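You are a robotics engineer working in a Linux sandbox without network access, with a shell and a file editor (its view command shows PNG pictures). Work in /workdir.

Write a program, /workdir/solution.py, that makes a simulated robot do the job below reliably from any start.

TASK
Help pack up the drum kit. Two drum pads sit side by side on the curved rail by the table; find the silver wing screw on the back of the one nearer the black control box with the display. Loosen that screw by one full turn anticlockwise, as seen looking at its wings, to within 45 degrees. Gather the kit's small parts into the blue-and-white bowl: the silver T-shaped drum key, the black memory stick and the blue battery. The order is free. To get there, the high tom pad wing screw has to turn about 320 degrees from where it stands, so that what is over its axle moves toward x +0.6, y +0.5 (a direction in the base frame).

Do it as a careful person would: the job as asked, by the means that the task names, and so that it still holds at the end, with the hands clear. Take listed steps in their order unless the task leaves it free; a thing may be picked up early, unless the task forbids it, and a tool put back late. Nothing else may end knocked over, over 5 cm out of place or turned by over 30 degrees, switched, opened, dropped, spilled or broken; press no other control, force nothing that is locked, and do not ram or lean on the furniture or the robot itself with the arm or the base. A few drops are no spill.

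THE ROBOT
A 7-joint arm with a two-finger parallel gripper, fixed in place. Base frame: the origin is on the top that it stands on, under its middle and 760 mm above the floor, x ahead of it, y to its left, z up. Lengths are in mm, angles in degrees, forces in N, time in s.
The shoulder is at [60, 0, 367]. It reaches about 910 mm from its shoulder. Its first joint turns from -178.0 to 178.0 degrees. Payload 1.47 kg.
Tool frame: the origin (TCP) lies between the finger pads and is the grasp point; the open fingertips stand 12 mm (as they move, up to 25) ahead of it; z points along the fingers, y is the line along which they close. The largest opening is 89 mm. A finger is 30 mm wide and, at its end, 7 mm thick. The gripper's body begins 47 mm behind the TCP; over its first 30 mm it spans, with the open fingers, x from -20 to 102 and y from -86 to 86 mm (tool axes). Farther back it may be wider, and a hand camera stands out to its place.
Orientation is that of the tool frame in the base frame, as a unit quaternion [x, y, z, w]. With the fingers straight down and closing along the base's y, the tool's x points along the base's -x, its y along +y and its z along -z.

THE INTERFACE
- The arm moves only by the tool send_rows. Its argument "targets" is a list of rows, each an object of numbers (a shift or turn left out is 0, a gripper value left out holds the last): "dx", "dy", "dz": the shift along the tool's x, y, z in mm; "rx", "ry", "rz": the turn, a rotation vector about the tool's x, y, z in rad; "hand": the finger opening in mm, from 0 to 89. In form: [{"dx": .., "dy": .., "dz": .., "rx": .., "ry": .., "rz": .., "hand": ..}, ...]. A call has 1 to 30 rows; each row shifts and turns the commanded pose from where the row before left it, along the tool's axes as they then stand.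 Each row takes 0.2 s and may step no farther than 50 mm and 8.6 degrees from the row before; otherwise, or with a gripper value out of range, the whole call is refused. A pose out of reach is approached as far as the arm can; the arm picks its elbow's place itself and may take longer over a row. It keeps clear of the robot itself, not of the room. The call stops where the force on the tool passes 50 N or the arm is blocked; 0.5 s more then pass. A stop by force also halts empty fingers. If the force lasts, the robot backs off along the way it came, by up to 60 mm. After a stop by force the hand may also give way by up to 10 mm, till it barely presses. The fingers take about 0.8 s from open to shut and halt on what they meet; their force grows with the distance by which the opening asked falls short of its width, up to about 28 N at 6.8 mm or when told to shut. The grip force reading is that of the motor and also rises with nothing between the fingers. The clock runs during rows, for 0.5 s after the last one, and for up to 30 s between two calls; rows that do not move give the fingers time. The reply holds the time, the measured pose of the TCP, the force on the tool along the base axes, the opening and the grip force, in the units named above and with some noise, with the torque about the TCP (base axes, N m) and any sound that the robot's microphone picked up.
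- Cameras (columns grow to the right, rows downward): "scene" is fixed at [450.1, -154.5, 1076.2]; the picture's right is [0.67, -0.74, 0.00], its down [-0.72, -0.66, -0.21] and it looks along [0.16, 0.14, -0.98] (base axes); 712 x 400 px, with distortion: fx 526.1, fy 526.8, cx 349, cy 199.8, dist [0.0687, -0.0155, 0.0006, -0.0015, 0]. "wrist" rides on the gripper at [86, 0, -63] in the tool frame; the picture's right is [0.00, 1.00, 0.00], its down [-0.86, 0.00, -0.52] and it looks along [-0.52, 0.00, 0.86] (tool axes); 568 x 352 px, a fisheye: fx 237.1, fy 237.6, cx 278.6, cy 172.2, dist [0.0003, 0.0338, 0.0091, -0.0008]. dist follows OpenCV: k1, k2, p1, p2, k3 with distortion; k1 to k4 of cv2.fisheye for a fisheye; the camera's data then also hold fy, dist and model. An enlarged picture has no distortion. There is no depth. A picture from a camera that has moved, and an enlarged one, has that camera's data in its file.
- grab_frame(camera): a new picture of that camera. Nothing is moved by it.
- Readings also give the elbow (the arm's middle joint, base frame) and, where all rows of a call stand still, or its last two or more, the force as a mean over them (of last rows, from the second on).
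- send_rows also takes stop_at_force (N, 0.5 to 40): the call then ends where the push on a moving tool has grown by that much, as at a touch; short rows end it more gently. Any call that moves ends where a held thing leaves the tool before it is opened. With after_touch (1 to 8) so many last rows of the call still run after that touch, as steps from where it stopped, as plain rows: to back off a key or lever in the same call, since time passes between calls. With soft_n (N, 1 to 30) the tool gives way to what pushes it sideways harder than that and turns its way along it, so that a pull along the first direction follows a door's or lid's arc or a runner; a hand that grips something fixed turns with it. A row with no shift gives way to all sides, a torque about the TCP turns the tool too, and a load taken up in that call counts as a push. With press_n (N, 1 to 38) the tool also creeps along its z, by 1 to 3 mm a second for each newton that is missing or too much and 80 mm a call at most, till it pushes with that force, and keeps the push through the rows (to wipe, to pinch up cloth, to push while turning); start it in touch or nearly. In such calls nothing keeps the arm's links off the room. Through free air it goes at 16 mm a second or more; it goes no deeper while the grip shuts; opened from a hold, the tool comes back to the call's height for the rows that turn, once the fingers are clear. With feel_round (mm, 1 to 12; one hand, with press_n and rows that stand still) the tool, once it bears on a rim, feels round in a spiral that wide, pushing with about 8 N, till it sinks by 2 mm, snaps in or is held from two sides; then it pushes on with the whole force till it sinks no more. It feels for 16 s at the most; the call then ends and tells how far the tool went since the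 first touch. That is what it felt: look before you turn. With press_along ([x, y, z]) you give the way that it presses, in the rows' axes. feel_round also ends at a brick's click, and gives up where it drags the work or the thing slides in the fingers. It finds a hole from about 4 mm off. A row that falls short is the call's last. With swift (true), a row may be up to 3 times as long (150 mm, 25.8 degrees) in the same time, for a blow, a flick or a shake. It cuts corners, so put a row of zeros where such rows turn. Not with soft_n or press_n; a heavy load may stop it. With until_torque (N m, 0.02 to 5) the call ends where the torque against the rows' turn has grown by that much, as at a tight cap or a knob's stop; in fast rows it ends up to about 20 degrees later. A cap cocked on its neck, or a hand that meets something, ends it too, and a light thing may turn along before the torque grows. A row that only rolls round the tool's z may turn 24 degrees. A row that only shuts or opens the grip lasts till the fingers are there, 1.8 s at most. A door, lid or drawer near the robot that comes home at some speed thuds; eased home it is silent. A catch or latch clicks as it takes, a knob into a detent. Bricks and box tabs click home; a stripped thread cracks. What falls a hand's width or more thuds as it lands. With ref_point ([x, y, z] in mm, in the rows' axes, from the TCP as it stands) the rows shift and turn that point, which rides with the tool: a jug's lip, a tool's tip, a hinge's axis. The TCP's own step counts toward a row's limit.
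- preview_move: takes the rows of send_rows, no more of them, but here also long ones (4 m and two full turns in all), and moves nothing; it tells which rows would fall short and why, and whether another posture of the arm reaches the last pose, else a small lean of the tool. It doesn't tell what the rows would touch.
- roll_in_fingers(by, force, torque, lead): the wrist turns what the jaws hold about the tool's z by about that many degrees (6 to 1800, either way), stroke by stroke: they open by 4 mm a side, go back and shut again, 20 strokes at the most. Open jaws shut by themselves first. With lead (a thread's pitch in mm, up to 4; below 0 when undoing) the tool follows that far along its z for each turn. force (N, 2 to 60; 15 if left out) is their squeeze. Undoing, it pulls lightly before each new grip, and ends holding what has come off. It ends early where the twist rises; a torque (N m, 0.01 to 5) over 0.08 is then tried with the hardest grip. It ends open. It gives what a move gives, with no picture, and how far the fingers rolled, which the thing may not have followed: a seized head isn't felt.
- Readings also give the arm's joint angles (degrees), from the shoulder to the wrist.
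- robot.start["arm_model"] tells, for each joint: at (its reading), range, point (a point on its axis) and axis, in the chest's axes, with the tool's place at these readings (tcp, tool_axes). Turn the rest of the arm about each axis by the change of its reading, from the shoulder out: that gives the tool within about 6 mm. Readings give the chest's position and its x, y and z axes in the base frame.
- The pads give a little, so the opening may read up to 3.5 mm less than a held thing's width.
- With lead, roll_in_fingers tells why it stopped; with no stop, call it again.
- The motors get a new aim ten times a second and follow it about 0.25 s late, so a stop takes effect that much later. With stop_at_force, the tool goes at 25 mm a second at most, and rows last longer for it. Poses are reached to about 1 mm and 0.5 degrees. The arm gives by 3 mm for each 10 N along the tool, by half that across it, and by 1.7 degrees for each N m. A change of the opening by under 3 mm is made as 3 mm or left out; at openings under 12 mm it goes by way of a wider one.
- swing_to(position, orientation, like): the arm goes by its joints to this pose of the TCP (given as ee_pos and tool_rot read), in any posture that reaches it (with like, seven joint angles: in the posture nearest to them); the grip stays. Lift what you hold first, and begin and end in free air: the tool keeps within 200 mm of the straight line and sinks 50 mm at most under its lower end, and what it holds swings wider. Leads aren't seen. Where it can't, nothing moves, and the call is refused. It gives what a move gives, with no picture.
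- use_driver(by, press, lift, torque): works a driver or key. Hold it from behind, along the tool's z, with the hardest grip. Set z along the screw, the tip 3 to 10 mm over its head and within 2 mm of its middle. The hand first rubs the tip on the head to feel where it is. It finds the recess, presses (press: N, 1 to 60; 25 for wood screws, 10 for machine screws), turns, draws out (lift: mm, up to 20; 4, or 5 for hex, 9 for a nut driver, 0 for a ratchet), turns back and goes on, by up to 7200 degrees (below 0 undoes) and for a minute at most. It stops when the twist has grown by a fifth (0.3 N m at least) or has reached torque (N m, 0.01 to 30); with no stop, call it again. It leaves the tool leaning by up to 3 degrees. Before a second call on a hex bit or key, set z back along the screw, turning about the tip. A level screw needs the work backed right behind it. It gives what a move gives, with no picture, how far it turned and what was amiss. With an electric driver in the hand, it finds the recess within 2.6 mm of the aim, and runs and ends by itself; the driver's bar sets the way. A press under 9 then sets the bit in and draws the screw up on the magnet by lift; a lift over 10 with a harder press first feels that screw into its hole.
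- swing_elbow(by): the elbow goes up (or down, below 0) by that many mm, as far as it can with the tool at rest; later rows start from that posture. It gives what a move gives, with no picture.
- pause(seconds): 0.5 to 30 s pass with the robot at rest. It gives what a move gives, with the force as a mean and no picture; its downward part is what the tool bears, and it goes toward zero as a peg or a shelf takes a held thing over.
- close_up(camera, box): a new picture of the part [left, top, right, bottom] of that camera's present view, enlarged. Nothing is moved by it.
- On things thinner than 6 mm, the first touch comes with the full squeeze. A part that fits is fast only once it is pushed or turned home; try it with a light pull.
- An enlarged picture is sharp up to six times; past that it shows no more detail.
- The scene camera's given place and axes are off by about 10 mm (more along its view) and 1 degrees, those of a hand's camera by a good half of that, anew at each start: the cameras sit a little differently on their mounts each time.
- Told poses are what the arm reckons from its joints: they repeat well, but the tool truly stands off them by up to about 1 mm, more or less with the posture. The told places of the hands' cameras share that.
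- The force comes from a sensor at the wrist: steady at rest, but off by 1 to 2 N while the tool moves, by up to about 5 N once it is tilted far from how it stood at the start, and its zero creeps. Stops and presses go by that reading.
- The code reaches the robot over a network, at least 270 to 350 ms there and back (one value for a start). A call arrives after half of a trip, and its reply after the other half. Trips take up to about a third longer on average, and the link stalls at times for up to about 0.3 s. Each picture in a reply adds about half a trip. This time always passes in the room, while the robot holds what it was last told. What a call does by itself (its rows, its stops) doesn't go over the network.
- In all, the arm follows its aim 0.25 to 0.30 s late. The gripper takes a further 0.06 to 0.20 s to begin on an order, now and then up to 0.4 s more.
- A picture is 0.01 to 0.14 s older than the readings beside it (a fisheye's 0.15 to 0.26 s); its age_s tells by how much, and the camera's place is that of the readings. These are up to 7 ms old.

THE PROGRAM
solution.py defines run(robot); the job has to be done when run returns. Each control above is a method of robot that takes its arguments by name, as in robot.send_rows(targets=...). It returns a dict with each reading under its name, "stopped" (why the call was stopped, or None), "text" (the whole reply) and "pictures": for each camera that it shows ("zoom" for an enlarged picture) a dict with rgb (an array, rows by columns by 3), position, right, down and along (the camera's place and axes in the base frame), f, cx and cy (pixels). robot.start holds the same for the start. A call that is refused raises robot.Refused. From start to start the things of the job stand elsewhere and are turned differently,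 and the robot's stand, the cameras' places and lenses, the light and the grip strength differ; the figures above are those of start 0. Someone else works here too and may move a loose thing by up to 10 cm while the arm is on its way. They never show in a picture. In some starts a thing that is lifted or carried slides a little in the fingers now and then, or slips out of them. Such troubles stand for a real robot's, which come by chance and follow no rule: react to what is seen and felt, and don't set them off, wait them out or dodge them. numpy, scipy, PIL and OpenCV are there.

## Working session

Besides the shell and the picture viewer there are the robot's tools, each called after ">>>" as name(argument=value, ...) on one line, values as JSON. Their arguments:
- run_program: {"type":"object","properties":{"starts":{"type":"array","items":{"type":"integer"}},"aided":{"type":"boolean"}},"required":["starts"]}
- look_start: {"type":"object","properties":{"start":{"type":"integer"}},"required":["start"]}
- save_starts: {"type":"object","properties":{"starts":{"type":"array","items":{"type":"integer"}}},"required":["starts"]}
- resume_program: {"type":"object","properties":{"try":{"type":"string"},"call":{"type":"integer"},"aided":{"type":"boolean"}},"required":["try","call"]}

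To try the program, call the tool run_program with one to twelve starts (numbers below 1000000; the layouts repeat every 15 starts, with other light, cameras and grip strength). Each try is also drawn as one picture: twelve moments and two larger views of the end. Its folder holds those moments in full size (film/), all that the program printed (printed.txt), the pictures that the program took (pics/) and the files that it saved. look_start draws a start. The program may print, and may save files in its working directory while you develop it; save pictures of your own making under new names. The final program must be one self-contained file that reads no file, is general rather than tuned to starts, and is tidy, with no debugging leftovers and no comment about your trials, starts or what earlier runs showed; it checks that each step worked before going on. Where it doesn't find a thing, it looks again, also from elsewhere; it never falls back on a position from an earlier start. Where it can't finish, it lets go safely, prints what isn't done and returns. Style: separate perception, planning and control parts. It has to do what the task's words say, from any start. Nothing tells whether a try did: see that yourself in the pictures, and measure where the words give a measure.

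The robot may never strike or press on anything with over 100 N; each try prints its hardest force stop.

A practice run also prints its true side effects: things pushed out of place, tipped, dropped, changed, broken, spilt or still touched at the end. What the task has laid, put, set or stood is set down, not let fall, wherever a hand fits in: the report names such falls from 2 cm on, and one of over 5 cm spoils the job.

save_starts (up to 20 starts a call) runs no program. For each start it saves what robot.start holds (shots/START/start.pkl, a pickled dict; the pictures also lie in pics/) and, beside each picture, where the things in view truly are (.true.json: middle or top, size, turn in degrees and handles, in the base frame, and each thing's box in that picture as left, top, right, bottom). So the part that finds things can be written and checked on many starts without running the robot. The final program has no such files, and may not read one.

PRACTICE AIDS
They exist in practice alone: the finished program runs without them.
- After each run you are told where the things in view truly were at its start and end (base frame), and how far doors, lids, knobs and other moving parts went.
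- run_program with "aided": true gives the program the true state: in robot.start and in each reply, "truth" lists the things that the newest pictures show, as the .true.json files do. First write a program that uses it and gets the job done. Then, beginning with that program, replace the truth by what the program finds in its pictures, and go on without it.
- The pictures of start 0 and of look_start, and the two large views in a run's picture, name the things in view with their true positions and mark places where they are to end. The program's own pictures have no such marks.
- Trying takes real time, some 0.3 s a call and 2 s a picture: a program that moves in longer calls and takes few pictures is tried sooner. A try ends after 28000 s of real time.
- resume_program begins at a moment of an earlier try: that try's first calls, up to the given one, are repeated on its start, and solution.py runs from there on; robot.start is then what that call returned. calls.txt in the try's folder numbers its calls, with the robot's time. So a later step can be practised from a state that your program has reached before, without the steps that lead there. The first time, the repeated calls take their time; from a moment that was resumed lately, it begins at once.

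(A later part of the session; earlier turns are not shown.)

```bash
cd /workdir && wc -l src/*.py solution.py && cat src/0_head.py src/1a_view.py
```

```text
    68 src/0_head.py
   160 src/1a_view.py
   134 src/1b_kit.py
   143 src/1c_edges.py
   127 src/1d_parts.py
   249 src/2_plan.py
   543 src/3_ctrl.py
  1465 solution.py
  2889 total
"""Packs up the drum kit: loosens the high tom's wing screw and gathers the small parts in the bowl.

Perception turns wrist pictures into poses, planning turns poses into tool targets, and control
moves the arm and checks each step. Lengths are in mm, angles in degrees, forces in N.
"""
import itertools
from dataclasses import dataclass

import cv2
import numpy as np
from scipy.ndimage import map_coordinates
from scipy.optimize import least_squares, minimize
from scipy.spatial.transform import Rotation

UP = np.array([0.0, 0.0, 1.0])


def unit(vector):
    vector = np.asarray(vector, float)
    return vector / np.linalg.norm(vector, axis=-1, keepdims=True)


def turned(axis, degrees):
    return Rotation.from_rotvec(unit(axis) * np.radians(degrees)).as_matrix()


def frame(z_axis, x_hint):
    """The right-handed axes with this z whose x lies nearest to the hint."""
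    z_axis = unit(z_axis)
    x_axis = unit(x_hint - z_axis * np.dot(x_hint, z_axis))
    return np.column_stack([x_axis, np.cross(z_axis, x_axis), z_axis])


def heading(degrees):
    return np.array([np.cos(np.radians(degrees)), np.sin(np.radians(degrees)), 0.0])


def bearing(vector):
    return float(np.degrees(np.arctan2(vector[1], vector[0])))


def wrap(degrees, period=360.0):
    return (degrees + period / 2) % period - period / 2


def angle_between(a, b):
    return float(np.degrees(np.arccos(np.clip(np.dot(unit(a), unit(b)), -1, 1))))


def box(x0, x1, y0, y1):
    return np.array([[x0, y0], [x1, y0], [x1, y1], [x0, y1]], float)


# ---- The hand ----

CAMERA_PLACE = np.array([86.0, 0.0, -63.0])
CAMERA_PITCH = 31.1
CAMERA_AXES = turned([0, 1, 0], -CAMERA_PITCH) @ turned([0, 0, 1], 90)
FINGER_WIDTH = 30.0
FINGER_THICKNESS = 7.0
WIDE_OPEN = 89.0


def tip_ahead(opening):
    """How far the fingertips stand ahead of the TCP; their linkage swings them forward as they shut."""
    return float(np.interp(opening, [0, 8, 20, 35, 50, 70, 89], [24.4, 25.1, 25.2, 24.7, 23.1, 19.0, 12.7]))


# =====================================================================================
# Perception
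# =====================================================================================

class View:
    """A wrist picture with its camera, corrected for the error of the mount and for the colour cast."""

    def __init__(self, picture, mount, opening=WIDE_OPEN, red_gain=1.0):
        self.rgb = np.clip(np.round(picture["rgb"] * np.array([red_gain, 1, 1 / red_gain])), 0, 255).astype(np.uint8)
        self.focal = np.array([picture["f"], picture.get("fy", picture["f"])], float)
        self.middle = np.array([picture["cx"], picture["cy"]], float)
        self.fisheye = np.array(picture["dist"], float) if picture.get("model") == "fisheye" else None
        self.told_place = np.array(picture["position"], float)
        self.told_axes = frame(picture["along"], np.array(picture["right"], float))
        self.opening = opening
        self.correct(mount)

    def correct(self, mount):
        """The mount's error is a shift and a rotation vector in the camera's own axes."""
        self.place = self.told_place + self.told_axes @ mount[:3]
        self.axes = self.told_axes @ Rotation.from_rotvec(np.radians(mount[3:6])).as_matrix()

    def project(self, points):
        """Pixels of points in the base frame; enlarged pictures only."""
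        local = (np.asarray(points, float) - self.place) @ self.axes
        return local[..., :2] / np.maximum(local[..., 2:], 1.0) * self.focal + self.middle

    def rays(self, pixels):
        flat = (np.asarray(pixels, float).reshape(-1, 2) - self.middle) / self.focal
        if self.fisheye is None:
            return unit(np.column_stack([flat, np.ones(len(flat))])) @ self.axes.T
        bent = np.maximum(np.linalg.norm(flat, axis=1), 1e-9)
        table = np.linspace(0, 1.5, 151)
        angle = np.interp(bent, table * np.polyval([*self.fisheye[::-1], 1], table ** 2), table)
        return np.column_stack([flat * (np.sin(angle) / bent)[:, None], np.cos(angle)]) @ self.axes.T

    def on_plane(self, pixels, point, normal=UP):
        rays = self.rays(pixels)
        return self.place + rays * (np.dot(point - self.place, normal) / (rays @ normal))[:, None]

    def clear_of_fingers(self):
        mask = np.full(self.rgb.shape[:2], 255, np.uint8)
        tool_axes = self.told_axes @ CAMERA_AXES.T
        tcp = self.told_place - tool_axes @ CAMERA_PLACE
        half, tip = self.opening / 2, tip_ahead(self.opening)
        for side in (-1, 1):
            hull = np.array([[x, side * y, z] for x in (-19, 19) for y, z in
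                             ((half - 4, tip + 4), (half + 11, tip + 4), (half - 6, -40), (half + 45, -25))])
            pixels = self.project(tcp + hull @ tool_axes.T)
            cv2.fillConvexPoly(mask, cv2.convexHull(pixels.astype(np.int32)), 0)
        return mask


class Sheet:
    """A view redrawn to scale on a square piece of a plane, as if seen along the plane's normal."""

    def __init__(self, view, middle, half, pitch, axes=np.eye(3)):
        self.middle, self.pitch, self.axes = np.asarray(middle, float), pitch, axes
        self.mid_pixel = int(half / pitch)
        steps = np.arange(-self.mid_pixel, self.mid_pixel + 1) * pitch
        grid = self.middle + steps[None, :, None] * axes[:, 0] + steps[:, None, None] * axes[:, 1]
        pixels = view.project(grid).astype(np.float32)
        shrink = pitch * view.focal[0] / np.linalg.norm(self.middle - view.place)
        source = view.rgb.astype(np.float32)
        if shrink > 1.2:
            source = cv2.GaussianBlur(source, (0, 0), 0.4 * shrink)
        self.rgb = cv2.remap(source, pixels, None, cv2.INTER_LINEAR, borderMode=cv2.BORDER_REPLICATE)
        self.seen = cv2.remap(view.clear_of_fingers(), pixels, None, cv2.INTER_NEAREST) > 0

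    def points(self, pixels):
        return self.middle + (np.asarray(pixels, float) - self.mid_pixel) * self.pitch @ self.axes[:, :2].T

    def pixels(self, points):
        return (np.asarray(points, float) - self.middle) @ self.axes[:, :2] / self.pitch + self.mid_pixel

    def sample(self, image, points):
        pixels = self.pixels(points)
        return map_coordinates(image, [pixels[..., 1], pixels[..., 0]], order=1)


def ramp(values, zero, one):
    return np.clip((values - zero) / (one - zero), 0, 1)


def warmth_and_shade(sheet):
    """Red against blue (the mat is warm, the battery cold), and the logarithm of the brightness."""
    rgb = cv2.GaussianBlur(sheet.rgb, (0, 0), 0.6 / sheet.pitch) + 8
    return (rgb[..., 0] - rgb[..., 2]) / rgb.sum(2), np.log(sheet.rgb.mean(2) + 12)


def meeting_point(places, directions):
    """The point nearest to some lines, and how far the worst line passes from it."""
    across = [np.eye(3) - np.outer(d, d) for d in unit(directions)]
    point = np.linalg.lstsq(sum(across), sum(a @ p for a, p in zip(across, places)), rcond=None)[0]
    return point, max(np.linalg.norm(a @ (point - p)) for a, p in zip(across, places))


# ---- The table, and the camera's errors as the table shows them ----

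MAT_HEIGHT, MAT_WARMTH = 3.0, 0.26


def table_points(view, around):
    """Points on the rim of what a view shows of the table's top: the warm mat and the brighter cloth."""
    sheet = Sheet(view, [around[0], around[1], 0.0], 300, 4.0)
    warmth, shade = warmth_and_shade(sheet)
    mat = (warmth > MAT_WARMTH - 0.07) & sheet.seen
    if mat.mean() < 0.03:
        return np.empty((0, 3))
    top = mat | (shade > np.median(shade[mat]) + 0.22) & sheet.seen
    top = cv2.morphologyEx(top.astype(np.uint8), cv2.MORPH_CLOSE, np.ones((2, 2)))
    patches = cv2.findContours(cv2.morphologyEx(top, cv2.MORPH_OPEN, np.ones((15, 15))), cv2.RETR_EXTERNAL,
                               cv2.CHAIN_APPROX_SIMPLE)[0]
    return sheet.points(np.concatenate(patches)[:, 0]) if patches else np.empty((0, 3))


def calibrate_colour(views, middle):
    """The gain on red (and its inverse on blue) that gives the mat its usual warmth."""
    sheets = [Sheet(view, [middle[0], middle[1], MAT_HEIGHT], 250, 4.0) for view in views]
    colours = np.concatenate([sheet.rgb[sheet.seen] for sheet in sheets]) + 8
    warmth = (colours[:, 0] - colours[:, 2]) / colours.sum(1)
    red, green, blue = np.median(colours[warmth > np.percentile(warmth, 75)], axis=0)
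    gains = np.linspace(0.85, 1.18, 34)
    return float(np.interp(MAT_WARMTH, (red * gains - blue / gains) / (red * gains + green + blue / gains), gains))


def calibrate_mount(views, middle):
    """The error of the camera's mount that makes several views of the table's texture agree, or None."""
    sift, features = cv2.SIFT_create(3000, contrastThreshold=0.01), []
    level = np.array([middle[0], middle[1], MAT_HEIGHT])
    for view in views:
        sheet = Sheet(view, level, 330, 0.8)
        grey = cv2.normalize(sheet.rgb.mean(2), None, 0, 255, cv2.NORM_MINMAX, cv2.CV_8U)
        spots, codes = sift.detectAndCompute(grey, sheet.seen.astype(np.uint8))
        if len(spots) > 20:
            features.append((view, sheet.points([spot.pt for spot in spots]), codes))
    matches = []
    for (one, points_a, codes_a), (other, points_b, codes_b) in itertools.combinations(features, 2):
        pairs = [(best.queryIdx, best.trainIdx) for best, second in cv2.BFMatcher().knnMatch(codes_a, codes_b, 2)
                 if best.distance < 0.75 * second.distance
                 and np.linalg.norm(points_a[best.queryIdx] - points_b[best.trainIdx]) < 50]
        if len(pairs) >= 25:
            a, b = np.array(pairs).T
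            matches.append((one, one.project(points_a[a]), other, other.project(points_b[b])))
    if len(matches) < max(len(views), 3):
        return None

    def disagreement(mount):
        for view in views:
            view.correct(mount)
        gaps = [(one.on_plane(a, level) - other.on_plane(b, level))[:, :2].ravel()
                * 900 / (one.place[2] + other.place[2]) for one, a, other, b in matches]
        return np.concatenate(gaps)

    mount = np.zeros(6)
    for tolerance in (4.0, 0.5):
        mount = least_squares(disagreement, mount, loss="cauchy", f_scale=tolerance).x
    return mount if np.median(np.abs(disagreement(mount))) < 0.8 else None
```

```bash
cd /workdir && cat src/1b_kit.py src/1c_edges.py
```

```text
# ---- The drum pads and the control box ----

PAD_RADIUS = 109.0


@dataclass
class Pad:
    centre: np.ndarray
    normal: np.ndarray
    radius: float


def oval_part(rays):
    """Those rays of an outline that lie on one ellipse, and the ray through its middle; None if few do."""
    axes = frame(rays.mean(0), np.cross(rays.mean(0), [0.3, 0.9, 0.3]))
    local = rays @ axes
    flat = local[:, :2] / local[:, 2:]
    scale = 100 / np.abs(flat).max()
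    flat = (flat * scale).astype(np.float32)
    chance, best = np.random.default_rng(0), None
    for _ in range(60):
        start = chance.integers(len(flat))
        picks = (start + chance.integers(0, int(0.65 * len(flat)), 12)) % len(flat)
        middle, sides, slant = cv2.fitEllipse(flat[picks])
        if not 50 < min(sides) <= max(sides) < 270:
            continue
        offsets = (flat - middle) @ turned(UP, slant)[:2, :2] / (np.array(sides) / 2)
        on_it = np.abs(np.linalg.norm(offsets, axis=1) - 1) < 0.045
        if best is None or on_it.sum() > best[0].sum():
            best = on_it, middle, offsets[on_it]
    if best is None or best[0].mean() < 0.55:
        return None
    covered = np.unique(np.floor(np.arctan2(best[2][:, 1], best[2][:, 0]) * 12 / np.pi))
    if len(covered) < 14:
        return None
    return rays[best[0]], unit(axes @ [*np.array(best[1]) / scale, 1])


def pale_ovals(view):
    """Outlines of pale, cool ovals in a dark rim, as (rays of the outline, ray through the middle)."""
    rgb = cv2.GaussianBlur(view.rgb, (0, 0), 0.8)
    blue, ovals = rgb[..., 2], []
    for threshold in np.geomspace(45, 210, 10):
        for outline in cv2.findContours((blue > threshold).astype(np.uint8), cv2.RETR_LIST, cv2.CHAIN_APPROX_NONE)[0]:
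            area = cv2.contourArea(outline)
            if not 0.012 < area / view.focal[0] ** 2 < 0.4 or area < 0.88 * cv2.contourArea(cv2.convexHull(outline)):
                continue
            inside = cv2.drawContours(np.zeros_like(blue), [outline], -1, 1, -1) > 0
            colour = np.median(rgb[inside], axis=0)
            if colour[2] < 0.85 * colour[0] or not 0.45 < threshold / max(colour[2], 1) < 0.8:
                continue
            oval = oval_part(view.rays(outline[:, 0]))
            if oval is not None:
                ovals.append((abs(threshold / colour[2] - 0.6), *oval))
    distinct = []
    for _, rays, middle in sorted(ovals, key=lambda oval: oval[0]):
        if all(angle_between(middle, other) > 3 for _, other in distinct):
            distinct.append((rays, middle))
    return distinct


def fit_pad(sightings, centre):
    """The circle in space that fits outlines given as (camera's place, rays), and its misfit."""
    def misses(x):
        normal, gaps = unit([x[3], x[4], 1]), []
        for place, rays in sightings:
            hits = place + rays * (np.dot(x[:3] - place, normal) / (rays @ normal))[:, None]
            outward = hits - x[:3]
            distance = np.linalg.norm(outward, axis=1)
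            sideways = unit(np.cross(rays, np.cross(normal, outward)))
            gaps.append((distance - x[5]) * np.abs(np.sum(sideways * outward, axis=1)) / distance)
        return np.concatenate(gaps)

    toward = unit(np.mean([place for place, _ in sightings], axis=0) - centre)
    starts = [unit(toward + 0.6 * heading(a)) for a in (0, 90, 180, 270)]
    fit = min((least_squares(misses, [*centre, *(n[:2] / max(n[2], 0.3)), PAD_RADIUS], loss="soft_l1", max_nfev=40)
               for n in starts), key=lambda result: result.cost)
    return Pad(fit.x[:3], unit([fit.x[3], fit.x[4], 1]), fit.x[5]), float(np.mean(np.abs(fit.fun)))


def find_pads(one, other):
    """The drum pads that two views have in common."""
    pads = []
    for (rays_a, middle_a), (rays_b, middle_b) in itertools.product(pale_ovals(one), pale_ovals(other)):
        centre, miss = meeting_point([one.place, other.place], [middle_a, middle_b])
        if miss < 15 and -500 < centre[2] < 400:
            pad, misfit = fit_pad([(one.place, rays_a), (other.place, rays_b)], centre)
            if misfit < 2.5 and abs(pad.radius / PAD_RADIUS - 1) < 0.15:
                pads.append(pad)
    return pads


def dark_windows(view):
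    """Rays to black oblongs set in an even grey panel."""
    rgb = cv2.GaussianBlur(view.rgb, (0, 0), 0.7).astype(np.float32)
    grey, found = rgb.mean(2), []
    for threshold in np.geomspace(10, 100, 12):
        for outline in cv2.findContours((grey < threshold).astype(np.uint8), cv2.RETR_LIST, cv2.CHAIN_APPROX_NONE)[0]:
            area = cv2.contourArea(outline)
            middle, sides, _ = cv2.minAreaRect(outline)
            if not 120 < area < 2500 or area < 0.7 * sides[0] * sides[1] or not 2.3 < max(sides) / min(sides) < 8:
                continue
            inside = cv2.drawContours(np.zeros(grey.shape, np.uint8), [outline], -1, 1, -1)
            panel = cv2.dilate(inside, np.ones((9, 9))) > cv2.dilate(inside, np.ones((5, 5)))
            colour, (dim, bright) = np.median(rgb[panel], axis=0), np.percentile(grey[panel], [10, 80])
            if np.ptp(colour) < 0.3 * colour.max() and bright < 1.8 * dim and np.median(grey[inside > 0]) < 0.6 * dim:
                ray = view.rays(middle)[0]
                if all(angle_between(ray, other) > 2 for other, _ in found):
                    found.append((ray, np.radians(angle_between(*view.rays(cv2.boxPoints((middle, sides, _))[::2])))))
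    return found


def find_display(one, other):
    """Where the control box's display is, or None."""
    options = []
    for (ray_a, span_a), (ray_b, span_b) in itertools.product(dark_windows(one), dark_windows(other)):
        point, miss = meeting_point([one.place, other.place], [ray_a, ray_b])
        lengths = span_a * np.linalg.norm(point - one.place), span_b * np.linalg.norm(point - other.place)
        if miss < 8 and -100 < point[2] < 450 and all(65 < length < 140 for length in lengths):
            options.append((miss, point))
    return min(options, key=lambda option: option[0])[1] if options else None


def pad_nearer(pads, display):
    """Of the two tilted pads that sit side by side, the one nearer the display and its neighbour, or None."""
    tilted = [pad for pad in pads if angle_between(pad.normal, UP) > 22]
    pairs = [pair for pair in itertools.combinations(tilted, 2)
             if 2 * PAD_RADIUS < np.linalg.norm(pair[0].centre - pair[1].centre) < 3.5 * PAD_RADIUS
             and abs(pair[0].centre[2] - pair[1].centre[2]) < 70]
    if not pairs or display is None:
        return None
    return sorted(pairs[0], key=lambda pad: np.linalg.norm(pad.centre - display))


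# ---- Matching outlines to edges ----

def edge_field(channels, sharp, spread):
    """Edge directions as a two-channel image (cos, sin of twice the angle), of length up to 1.

    Each channel comes scaled so that a step of 1 is a clear edge. Doubling the angle lets light-dark and
    dark-light edges count alike, while texture and edges across an outline cancel out.
    """
    cos2 = sin2 = power = 0
    for channel in channels:
        smooth = cv2.GaussianBlur(channel, (0, 0), sharp)
        gx, gy = (cv2.Sobel(smooth, cv2.CV_32F, dx, 1 - dx) * (2.5 * sharp / 8) for dx in (1, 0))
        cos2, sin2, power = cos2 + gx * gx - gy * gy, sin2 + 2 * gx * gy, power + gx * gx + gy * gy
    return cv2.GaussianBlur(np.dstack([cos2, sin2]) / (power + 0.25)[..., None], (0, 0), spread)


def outline_samples(polygons, step):
    """Points along the polygons' sides, and the direction of the normal at each in radians."""
    points, normals = [], []
    for polygon in polygons:
        for start, end in zip(polygon, np.roll(polygon, -1, axis=0)):
            count = max(1, round(np.linalg.norm(end - start) / step))
            points.append(start + np.outer((np.arange(count) + 0.5) / count, end - start))
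            normals.append(np.full(count, np.arctan2(*(end - start)[1::-1]) + np.pi / 2))
    return np.concatenate(points), np.concatenate(normals)


def outline_scores(field, polygons, angle, pitch):
    """For each pixel, how well the edges bear out the outline laid there at this angle."""
    points, normals = outline_samples(polygons, pitch / 2)
    points = points[:, :2] @ turned(UP, angle)[:2, :2].T / pitch
    reach = int(np.abs(points).max()) + 2
    columns, rows = np.round(points + reach).astype(int).T
    twice = 2 * (normals + np.radians(angle))
    scores = 0
    for channel, weights in enumerate((np.cos(twice), np.sin(twice))):
        kernel = np.zeros((2 * reach + 1, 2 * reach + 1), np.float32)
        np.add.at(kernel, (rows, columns), weights / len(points))
        scores = scores + cv2.filter2D(field[..., channel], -1, kernel, borderType=cv2.BORDER_CONSTANT)
    return scores


def edge_support(sheet, field, points, normals):
    """How well the edges of a sheet bear out outline points that lie in its plane."""
    return float(np.mean(sheet.sample(field[..., 0], points) * np.cos(2 * normals)
                         + sheet.sample(field[..., 1], points) * np.sin(2 * normals)))


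def peaks(scores, count, apart):
    """The best places, so many pixels apart, in scores given for each angle, as (angle's index, row, column)."""
    best = scores.max(0)
    for _ in range(count):
        column, row = cv2.minMaxLoc(best)[3]
        yield scores[:, row, column].argmax(), row, column
        cv2.circle(best, (column, row), int(apart), -1, -1)


def climb(score, start, steps):
    """The nearby maximum of a score, as (parameters, score)."""
    start = np.asarray(start, float)
    simplex = np.vstack([start, start + np.diag(steps)])
    best = minimize(lambda x: -score(x), start, method="Nelder-Mead",
                    options={"initial_simplex": simplex, "xatol": 0.03, "fatol": 1e-4, "maxfev": 500})
    return best.x, -best.fun


# ---- The wing screw ----

# The flat tops of the two wings and of the square hub, with their depth under the wings' tops.
SCREW_FACES = [np.column_stack([face, np.full(4, depth)]) for face, depth in (
    (box(7.8, 15.6, -2.5, 2.5), 0.0), (box(-15.6, -7.8, -2.5, 2.5), 0.0), (box(-2.6, 2.6, -2.6, 2.6), 1.9))]
# Where a pad carries its screw: out from the middle, under the head, and beside the radius that its axle runs along.
SCREW_OUT, SCREW_UNDER, SCREW_BESIDE = 171.0, 39.0, 14.0


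@dataclass
class Screw:
    top: np.ndarray
    axes: np.ndarray
    wings: float
    score: float = 0.0

    @property
    def inward(self):
        return self.axes[:, 2]


def screw_axes(pad, top):
    """Axes with z into the pad along the axle of a screw found at top, and x along the pad's normal."""
    outward = frame(pad.normal, top - pad.centre)[:, 0]
    return frame(-turned(pad.normal, np.degrees(np.arcsin(SCREW_BESIDE / SCREW_OUT))) @ outward, pad.normal)


def expected_screw(pad, round_the_rim=0.0):
    """Where to look for a pad's screw: on its back, so many degrees round from the rim's highest point."""
    outward = turned(pad.normal, round_the_rim) @ frame(pad.normal, UP)[:, 0]
    top = pad.centre + SCREW_OUT * outward - SCREW_UNDER * pad.normal
    return Screw(top, screw_axes(pad, top), 0.0)


def find_screw(view, guess, sideways):
    """The wing screw as one view shows it, within so far of the guess and taken to lie as deep."""
    pitch, axes = 0.25, guess.axes
    sheet = Sheet(view, guess.top, sideways + 22, pitch, axes)
    field = edge_field([np.log(sheet.rgb.mean(2) + 25) / 0.3], 1.2, 2.0) * sheet.seen[..., None]
    span, angles = int(sideways / pitch), np.arange(0, 180, 3)
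    window = slice(sheet.mid_pixel - span, sheet.mid_pixel + span + 1)
    scores = np.array([outline_scores(field, SCREW_FACES, wings, pitch)[window, window] for wings in angles])
    points, normals = outline_samples(SCREW_FACES, 0.5)
    lengthwise = np.abs(np.sin(normals)) > 0.5

    def support(x):
        """The last parameter scales the outline, which takes up an error in the depth.

        The faces' ends count as much as their sides, which any bright strip would bear out.
        """
        placed = guess.top + ([x[0], x[1], 0] + (1 + x[3] / 100) * points @ turned(UP, x[2]).T) @ axes.T
        on_sheet = view.on_plane(view.project(placed), guess.top, guess.inward)
        return np.mean([edge_support(sheet, field, on_sheet[part], normals[part] + np.radians(x[2]))
                        for part in (lengthwise, ~lengthwise)]) - 0.0003 * x[3] ** 2

    fits = [climb(support, [(column - span) * pitch, (row - span) * pitch, angles[turn], 0], [0.4, 0.4, 2.0, 2.0])
            for turn, row, column in peaks(scores, 6, 4 / pitch)]
    x, score = max(fits, key=lambda fit: fit[1])
    return Screw(guess.top + axes[:, :2] @ x[:2], axes, wrap(x[2], 180), score)


def triangulate_screw(views, guess):
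    """The screw from views round its axle; what is left of the camera's sideways error is solved for as well."""
    sightings = [find_screw(view, guess, 18) for view in views]

    def misses(x):
        return np.concatenate([np.cross(x[:3] - view.place - x[3] * view.axes[:, 0], unit(seen.top - view.place))
                               for view, seen in zip(views, sightings)])

    fit = least_squares(misses, [*guess.top, 0.0])
    twists = np.array([wrap(seen.wings - sightings[0].wings, 180) for seen in sightings])
    agree = np.abs(fit.fun).max() < 2.0 and np.ptp(twists) < 10
    log("   tri", fit.x[3], np.abs(fit.fun).max(), [round(seen.score, 2) for seen in sightings], twists)
    return Screw(fit.x[:3], guess.axes, sightings[0].wings + twists.mean(),
                 float(np.mean([seen.score for seen in sightings])) if agree else 0.0)
```

```bash
cd /workdir && cat src/1d_parts.py src/2_plan.py
```

```text
# ---- The bowl and the small parts ----

BOWL_RADIUS, BOWL_HEIGHT = 59.0, 36.0


@dataclass
class Kind:
    """A part as it lies: its outline with the long axis along x, the height of that outline and its thickness."""
    name: str
    outline: np.ndarray
    outline_height: float
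    thickness: float


KEY = Kind("drum key", np.array([[-22.8, -20.5], [-10.4, -20.5], [-10.4, -4], [12.8, -4], [12.8, -5], [22.8, -5],
                                 [22.8, 5], [12.8, 5], [12.8, 4], [-10.4, 4], [-10.4, 20.5], [-22.8, 20.5]]), 7.0, 10.0)
STICK = Kind("memory stick", box(-28.2, 28.2, -9, 9), 7.0, 9.0)
BATTERY = Kind("battery", box(-25, 25, -7.2, 7.2), 7.0, 14.0)
KINDS = (KEY, STICK, BATTERY)
CAP_SEAM = 12.5


@dataclass
class Part:
    kind: Kind
    centre: np.ndarray
    angle: float
    score: float

    def placed(self, points):
        """Points given in the part's own axes, in the base frame."""
        return self.centre + np.asarray(points) @ turned(UP, self.angle)[:, :2].T


def area_mean(image, polygon, angle, pitch, grow=(-1.0, None)):
    """For each pixel, the image's mean over the polygon laid there: grown by grow[0], less that grown by grow[1]."""
    corners = polygon @ turned(UP, angle)[:2, :2].T / pitch
    reach = int(np.abs(corners).max() + max(grow[0], 0) / pitch) + 3
    filled = np.zeros((2 * reach + 1, 2 * reach + 1), np.uint8)
    cv2.fillPoly(filled, [np.round((corners + reach) * 16).astype(np.int32)], 1, shift=4)
    away = (cv2.distanceTransform(1 - filled, cv2.DIST_L2, 3) - cv2.distanceTransform(filled, cv2.DIST_L2, 3)) * pitch
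    kernel = ((away <= grow[0]) & (away > (-np.inf if grow[1] is None else grow[1]))).astype(np.float32)
    return cv2.filter2D(image, -1, kernel / kernel.sum(), borderType=cv2.BORDER_REPLICATE)


def colour_fit(kind, warmth, shade, angle, pitch):
    """From 0 to 1 for each pixel: whether the colours inside the outline are those of this kind of part."""
    if kind is BATTERY:
        blue = ramp(warmth, -0.08, -0.22)
        inside = area_mean(blue, kind.outline, angle, pitch)
        return ramp(inside - area_mean(blue, kind.outline, angle, pitch, (7.0, 2.5)), 0.1, 0.4)
    grey = ramp(warmth, 0.27, 0.18) * ramp(warmth, -0.24, -0.14)
    neutral = ramp(area_mean(grey, kind.outline, angle, pitch), 0.4, 0.8)
    if kind is KEY:
        return neutral
    darker = area_mean(shade, kind.outline, angle, pitch, (7.0, 2.5)) - area_mean(shade, kind.outline, angle, pitch)
    return neutral * ramp(darker, 0.15, 0.7)


def find_parts(view, kind, around, half, pitch, level=MAT_HEIGHT):
    """Places within half of a point where a part of this kind may lie on that level, the best first."""
    sheet = Sheet(view, [around[0], around[1], level + kind.outline_height], half + 35, pitch)
    warmth, shade = warmth_and_shade(sheet)
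    off_the_mat = 1 - 0.75 * cv2.erode(ramp(warmth, 0.2, 0.28), np.ones((3, 3)))
    sharp = max(0.6 / pitch, 0.9)
    field = edge_field([warmth / 0.1, shade / 0.35], sharp, max(0.8 / pitch, 1.0))
    field *= (off_the_mat * sheet.seen)[..., None]
    in_view = cv2.erode(sheet.seen.astype(np.uint8), np.ones((int(30 / pitch),) * 2), borderValue=0)
    angles = np.arange(0, 360 if kind is KEY else 180, 6)
    colours = np.array([colour_fit(kind, warmth, shade, angle, pitch) for angle in angles])
    scores = colours * np.array([outline_scores(field, [kind.outline], angle, pitch) for angle in angles]) * in_view
    points, normals = outline_samples([kind.outline], 1.0)

    def support(x):
        placed = Part(kind, np.array([x[0], x[1], sheet.middle[2]]), x[2], 0).placed(points)
        return edge_support(sheet, field, placed, normals + np.radians(x[2]))

    found = []
    for turn, row, column in peaks(scores, 4, 25 / pitch):
        if scores[turn, row, column] < 0.1:
            break
        x, score = climb(support, [*sheet.points([column, row])[:2], angles[turn]], [0.7, 0.7, 2.0])
        found.append(Part(kind, np.array([x[0], x[1], level]), x[2], score * colours[turn, row, column]))
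    return sorted(found, key=lambda part: -part.score)


def with_cap_ahead(view, stick):
    """The stick with its own x pointing to the cap, which a seam across its top sets off from the body."""
    sheet = Sheet(view, stick.centre + STICK.thickness * UP, 20, 0.4, turned(UP, stick.angle))
    profile = warmth_and_shade(sheet)[1][sheet.mid_pixel - 12:sheet.mid_pixel + 13].mean(0)
    along = (np.arange(len(profile)) - sheet.mid_pixel) * sheet.pitch
    ahead, behind = (np.abs(np.diff(profile[np.abs(along - side * CAP_SEAM) < 4.5])).sum() for side in (1, -1))
    return stick if ahead >= behind else Part(STICK, stick.centre, stick.angle + 180, stick.score)


def find_bowl(view, around, half, pitch):
    """The middle of the bowl's rim within half of a point, and a score: a round rim over a ring of blue fields.

    The score is taken over the part of the bowl that the fingers leave in view.
    """
    sheet = Sheet(view, [around[0], around[1], BOWL_HEIGHT], half + BOWL_RADIUS + 10, pitch)
    warmth, shade = warmth_and_shade(sheet)
    seen = sheet.seen.astype(np.float32)
    field = edge_field([warmth / 0.1, shade / 0.25], max(0.6 / pitch, 0.9), 1.3 / pitch) * seen[..., None]
    circle = np.array([heading(angle)[:2] for angle in range(0, 360, 5)])
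    blue = np.where(sheet.seen, ramp(warmth, -0.03, -0.12), 0.15).astype(np.float32)
    sectors = [area_mean(blue, np.vstack([54 * circle[:25], 30 * circle[24::-1]]), angle, pitch, (0.0, None))
               for angle in range(0, 360, 60)]
    colour = ramp(np.sort(sectors, axis=0)[1], 0.02, 0.15)
    in_view = np.maximum(area_mean(seen, BOWL_RADIUS * circle, 0, pitch, (2.0, -2.0)), 0.6)
    scores = colour * outline_scores(field, [BOWL_RADIUS * circle], 0, pitch) / in_view
    _, score, _, place = cv2.minMaxLoc(scores)
    return sheet.points(place), score


def clutter_map(view, around):
    """A sheet at table level, and on it 1 wherever something black or blue would be in a finger's way.

    Black means clearly darker than the mat; shadows on the brighter cloth are not.
    """
    sheet = Sheet(view, [around[0], around[1], MAT_HEIGHT + 4], 90, 1.0)
    warmth, shade = warmth_and_shade(sheet)
    neutral = ramp(warmth, 0.22, 0.15)
    mat_shade = np.percentile((shade - 0.45 * neutral)[sheet.seen], 80)
    dark = cv2.morphologyEx(ramp(mat_shade - shade, 0.35, 0.6) * neutral, cv2.MORPH_CLOSE, np.ones((5, 5)))
    return sheet, cv2.GaussianBlur(np.maximum(dark, ramp(warmth, -0.08, -0.2)) * sheet.seen, (0, 0), 1.0)

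# =====================================================================================
# Planning
# =====================================================================================

@dataclass
class Pose:
    place: np.ndarray
    axes: np.ndarray

    def lifted(self, by):
        return Pose(self.place + by * UP, self.axes)

    def carries(self, points):
        """Points given in the tool's axes, in the base frame."""
        return self.place + np.asarray(points, float) @ self.axes.T


class Kinematics:
    """The arm's model, solved for the plain elbow-up posture in which the third joint stays at zero."""

    def __init__(self, start):
        model = start["arm_model"]
        origin, chest = np.array(start["chest position"]), np.array(start["chest axes"]).T
        self.readings, self.limits = np.array(model["at"]), np.array(model["range"])
        self.points = origin + np.array(model["point"]) @ chest.T
        self.spins = unit(np.array(model["axis"]) @ chest.T)
        self.tool = Pose(origin + chest @ model["tcp"], chest @ np.array(model["tool_axes"]).T)
        self.shoulder = self.points[1]

    def forward(self, joints):
        """The tool's pose, and a point on and the direction of each joint's axis."""
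        turns = Rotation.from_rotvec(self.spins * np.radians(joints - self.readings)[:, None]).as_matrix()
        axes, shift, points, spins = np.eye(3), np.zeros(3), [], []
        for point, spin, turn in zip(self.points, self.spins, turns):
            points.append(axes @ point + shift)
            spins.append(axes @ spin)
            shift, axes = shift + axes @ (point - turn @ point), axes @ turn
        return Pose(axes @ self.tool.place + shift, axes @ self.tool.axes), np.array(points), np.array(spins)

    def solve(self, pose):
        """Joint angles for a pose, or None where the arm would be stretched or at a joint's end."""
        free, outward = [0, 1, 3, 4, 5, 6], bearing(pose.place - self.shoulder)
        joints = np.array([outward, 30, 0, 100, 0, 65, wrap(outward - bearing(pose.axes[:, 0]))])
        for _ in range(60):
            tool, points, spins = self.forward(joints)
            twist = Rotation.from_matrix(pose.axes @ tool.axes.T).as_rotvec()
            error = np.concatenate([pose.place - tool.place, 200 * twist])
            if np.linalg.norm(error) < 0.1:
                joints[6] = wrap(joints[6])
                inside = np.all((joints > self.limits[:, 0] + 4) & (joints < self.limits[:, 1] - 4))
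                return joints if inside and joints[3] > 38 else None
            jacobian = np.vstack([np.cross(spins, tool.place - points).T, 200 * spins.T])[:, free]
            step = np.degrees(np.linalg.solve(jacobian.T @ jacobian + 100 * np.eye(6), jacobian.T @ error))
            joints[free] += step * min(1.0, 15 / np.abs(step).max())
        return None

    def outward(self, place):
        return bearing(place - self.shoulder)


def hand_axes(yaw, pitch=0.0, roll=0.0):
    """Fingers down and the camera's side toward yaw; pitch swings the fingers toward that side, roll across it."""
    return frame(-UP, heading(yaw)) @ turned([0, 1, 0], pitch) @ turned([1, 0, 0], roll)


def fingertip_drop(axes, opening):
    """How far the lowest corner of the fingertips lies under the TCP."""
    reach = opening / 2 + FINGER_THICKNESS
    corners = np.column_stack([box(-FINGER_WIDTH / 2, FINGER_WIDTH / 2, -reach, reach), [tip_ahead(opening)] * 4])
    return float(-(corners @ axes[2]).min())


# ---- Where to look from ----

def camera_pose(target, distance, yaw, tilt):
    """The tool's pose that puts the camera at a distance from a target, looking at it with a tilt from the vertical."""
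    axes = hand_axes(yaw, CAMERA_PITCH - tilt)
    return Pose(target - axes @ (CAMERA_AXES[:, 2] * distance + CAMERA_PLACE), axes)


# Views of the table as (ahead, left, distance, yaw, tilt). The calibration adds two with the hand turned the other way.
SURVEY_VIEWS = [(-10, 140, 450, 80, 12), (10, 0, 450, 0, 0), (-10, -130, 450, -80, 12)]
CALIBRATION_VIEWS = [(-60, -130, 330, 85, 0), *SURVEY_VIEWS, (-60, 100, 330, -85, 0)]


def table_lookouts(views, middle, turn):
    """The target and the tool's pose for each of these views, laid out round a middle and turned about it."""
    for ahead, left, distance, yaw, tilt in views:
        target = middle + turned(UP, turn) @ [ahead, left, 0]
        yield target, camera_pose(target, distance, turn + yaw, tilt)


def kit_lookouts(kinematics):
    """High views straight down, sweeping round the robot from its right side."""
    for direction, reach in ((-34, 700), (-38, 780), (-24, 790), (-48, 740), (-62, 780), (-8, 720), (10, 780)):
        foot = kinematics.shoulder * [1, 1, 0] + reach * heading(direction)
        yield camera_pose(foot, 610, direction - 8, 0)


def clear_of_kit(place, pads):
    """Whether the hand may come down at a place without getting among the pads and what leans on them."""
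    return all(np.linalg.norm((place - pad.centre)[:2]) > 2.4 * PAD_RADIUS for pad in pads)


def close_look(kinematics, place, turn=0.0):
    """A pose for a close view from nearly straight above a place on the table, or None."""
    target = np.array([place[0], place[1], 0.0])
    for tilt in (6, -4, -14):
        pose = camera_pose(target, 250, kinematics.outward(target) + turn, tilt)
        if kinematics.solve(pose) is not None:
            return pose
    return None


# ---- Strokes on the wing screw ----

# The screw may be taken to start either at its mark or 40 degrees past it; this turn is a full one both ways.
SCREW_TURN = 338.0
# Rolls of the hand, clockwise from the pad's normal, that keep its camera off the playing side of the pad.
LOWEST_ROLL, HIGHEST_ROLL = 78.0, 272.0
SCREW_OPENING, SCREW_BITE, SCREW_STANDOFF = 30.0, 6.5, 70.0


def screw_pose(screw, roll, gap):
    """The tool on the screw's axle at a roll, with the shut fingertips a gap short of the wings' tops."""
    return Pose(screw.top - screw.inward * (gap + tip_ahead(5)), screw.axes @ turned(UP, roll))


def lowest_roll(kinematics, screw):
    """How far anticlockwise the hand may roll at this screw before its last joint ends, or None."""
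    for roll in np.arange(LOWEST_ROLL, HIGHEST_ROLL - 180, 2.0):
        if all(kinematics.solve(screw_pose(screw, roll, gap)) is not None for gap in (-SCREW_BITE, SCREW_STANDOFF)):
            return roll
    return None


def plan_stroke(wings, remaining, lowest):
    """The rolls at which to grip the wings and to let go, for so many degrees anticlockwise (clockwise below 0)."""
    if remaining > 0:
        start = HIGHEST_ROLL - (HIGHEST_ROLL - wings) % 180
        return start, max(start - remaining, lowest)
    start = lowest + (wings - lowest) % 180
    return start, min(start - remaining, HIGHEST_ROLL)


# ---- Grasps on the small parts ----

@dataclass
class Hold:
    """A way to hold a part: where and along which direction the fingers close, in the part's own axes."""
    spot: tuple
    closing: float
    width: float
    cost: float


# The stick is held by its body or end to end, since a squeeze across the seam loosens its cap.
HOLDS = {
    KEY.name: [Hold((9, 0), 90, 10, 0.0), Hold((14, 0), 90, 10, 0.8), Hold((0, 0), 0, 45.6, 1.5),
               Hold((-12, 0), 90, 41, 1.8), Hold((-16.6, 22), 0, 12.4, 2.0), Hold((-16.6, -22), 0, 12.4, 2.0),
               Hold((23, 0), 90, 10, 2.5)],
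    STICK.name: [Hold((x, 0), 90, 18, (-x - 9) / 12) for x in (-9, -15, -22, -30)] + [Hold((0, 0), 0, 56, 3.0)],
    BATTERY.name: [Hold((x, 0), 90, 14.4, abs(x) / 10) for x in (0, -9, 9, -18, 18, -26, 26)]
    + [Hold((0, 0), 0, 50, 3.0)],
}
# How far aside of the bowl's middle each part is laid, and which point along it comes there: the stick's body,
# not its cap, is to meet the bowl first.
BERTHS = {KEY.name: (0, 0), STICK.name: (13, 3), BATTERY.name: (-14, 0)}
CARRY_HEIGHT = BOWL_HEIGHT + 11


@dataclass
class Grasp:
    """The pose has the open fingertips at the height of the table's top."""
    hold: Hold
    opening: float
    pose: Pose


def finger_points(opening, height):
    """Points that fill the fingers' cross-section at a height over their tips, in the tool's axes."""
    thickness = FINGER_THICKNESS + 0.25 * height
    return np.array([[x, side * (opening / 2 + y), tip_ahead(opening) - height] for side in (-1, 1)
                     for x in np.linspace(-16, 16, 12) for y in np.linspace(0, thickness + 1.5, 5)])


def grasp_pose(part, hold, opening, yaw, pitch, roll):
    axes = hand_axes(yaw, pitch, roll)
    bite = axes @ [-np.clip(0.3 * pitch, -8, 8), 0, tip_ahead(hold.width) - 4]
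    place = part.placed(hold.spot) - bite
    return Pose(np.array([place[0], place[1], fingertip_drop(axes, opening)]), axes)


def crowding(pose, opening, clutter, others, bowl, pads):
    """The cost of what the hand would come down on or brush against at a pose."""
    tips = pose.carries(finger_points(opening, 0))
    sheet, occupied = clutter
    covered = sheet.sample(occupied, tips)
    for other in others:
        outline = other.placed(other.kind.outline)[:, :2].astype(np.float32)
        if np.linalg.norm(other.centre - pose.place) < 130:
            covered = np.maximum(covered, [cv2.pointPolygonTest(outline, tip[:2], True) > -1.5 for tip in tips])
    fingers = np.vstack([tips, pose.carries(finger_points(opening, BOWL_HEIGHT))])
    to_rim = np.linalg.norm((fingers - bowl)[:, :2], axis=1).min() - BOWL_RADIUS
    camera = pose.carries([[102, 0, -47]])[0]
    to_kit = min([np.linalg.norm(camera - pad.centre) for pad in pads], default=np.inf)
    return 40 * covered.mean() + 0.6 * max(4 - to_rim, 0) + 0.2 * max(2.4 * PAD_RADIUS - to_kit, 0)


def plan_grasp(kinematics, part, clutter, others, bowl, pads, tried):
    """The cheapest grasp within reach, or None; holds that were tried in vain cost more each time."""
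    options = []
    for hold, slack, flip in itertools.product(HOLDS[part.kind.name], (16, 9), (-90, 90)):
        yaw, opening = part.angle + hold.closing + flip, hold.width + slack
        inward = abs(wrap(yaw - kinematics.outward(part.centre)))
        if inward > 135:
            continue
        upright = grasp_pose(part, hold, opening, yaw, 0, 0)
        cost = (hold.cost + (16 - slack) / 8 + inward / 200 + 2.5 * tried.count(hold)
                + crowding(upright, opening, clutter, others, bowl, pads))
        for pitch, roll in itertools.product((0, 5, 10, 16, 22, 28, 34, 40), (0, -4, 4, -8, 8, -12, 12)):
            uneven = hold.width * np.sin(np.radians(abs(roll)))
            if uneven < 0.43 * part.kind.thickness:
                options.append((cost + pitch / 12 + 0.5 * uneven, hold, opening, (yaw, pitch, roll)))
    for _, hold, opening, lean in sorted(options, key=lambda option: option[0]):
        pose = grasp_pose(part, hold, opening, *lean)
        wrist = pose.carries([0, 0, -250])
        if np.linalg.norm(wrist - kinematics.shoulder) < 780 and all(
                kinematics.solve(pose.lifted(height)) is not None for height in (0, CARRY_HEIGHT + 20)):
            return Grasp(hold, opening, pose)
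    return None


def plan_release(kinematics, part, gripped, bowl):
    """The pose, as high as the gripped one, that holds the part over its berth in the bowl; or None.

    The parts are laid the same way round where the arm allows it, so that they come to lie side by side.
    """
    aside, along = BERTHS[part.kind.name]
    lengthwise = kinematics.outward(bowl)
    target, middle = bowl + aside * heading(lengthwise + 90), part.placed((along, 0))
    aligned, wrist = wrap(lengthwise - part.angle, 180), wrap(bearing(gripped.axes[:, 0]) - lengthwise)
    for turn in sorted(aligned + np.arange(-180, 181, 15), key=lambda t: abs(wrap(t - aligned, 180)) + abs(t) / 20):
        spin = turned(UP, turn)
        pose = Pose(np.append((target + spin @ (gripped.place - middle))[:2], gripped.place[2]), spin @ gripped.axes)
        if abs(turn) < 150 and abs(wrist + turn) < 135 and kinematics.solve(pose) is not None:
            return pose
    return None
```

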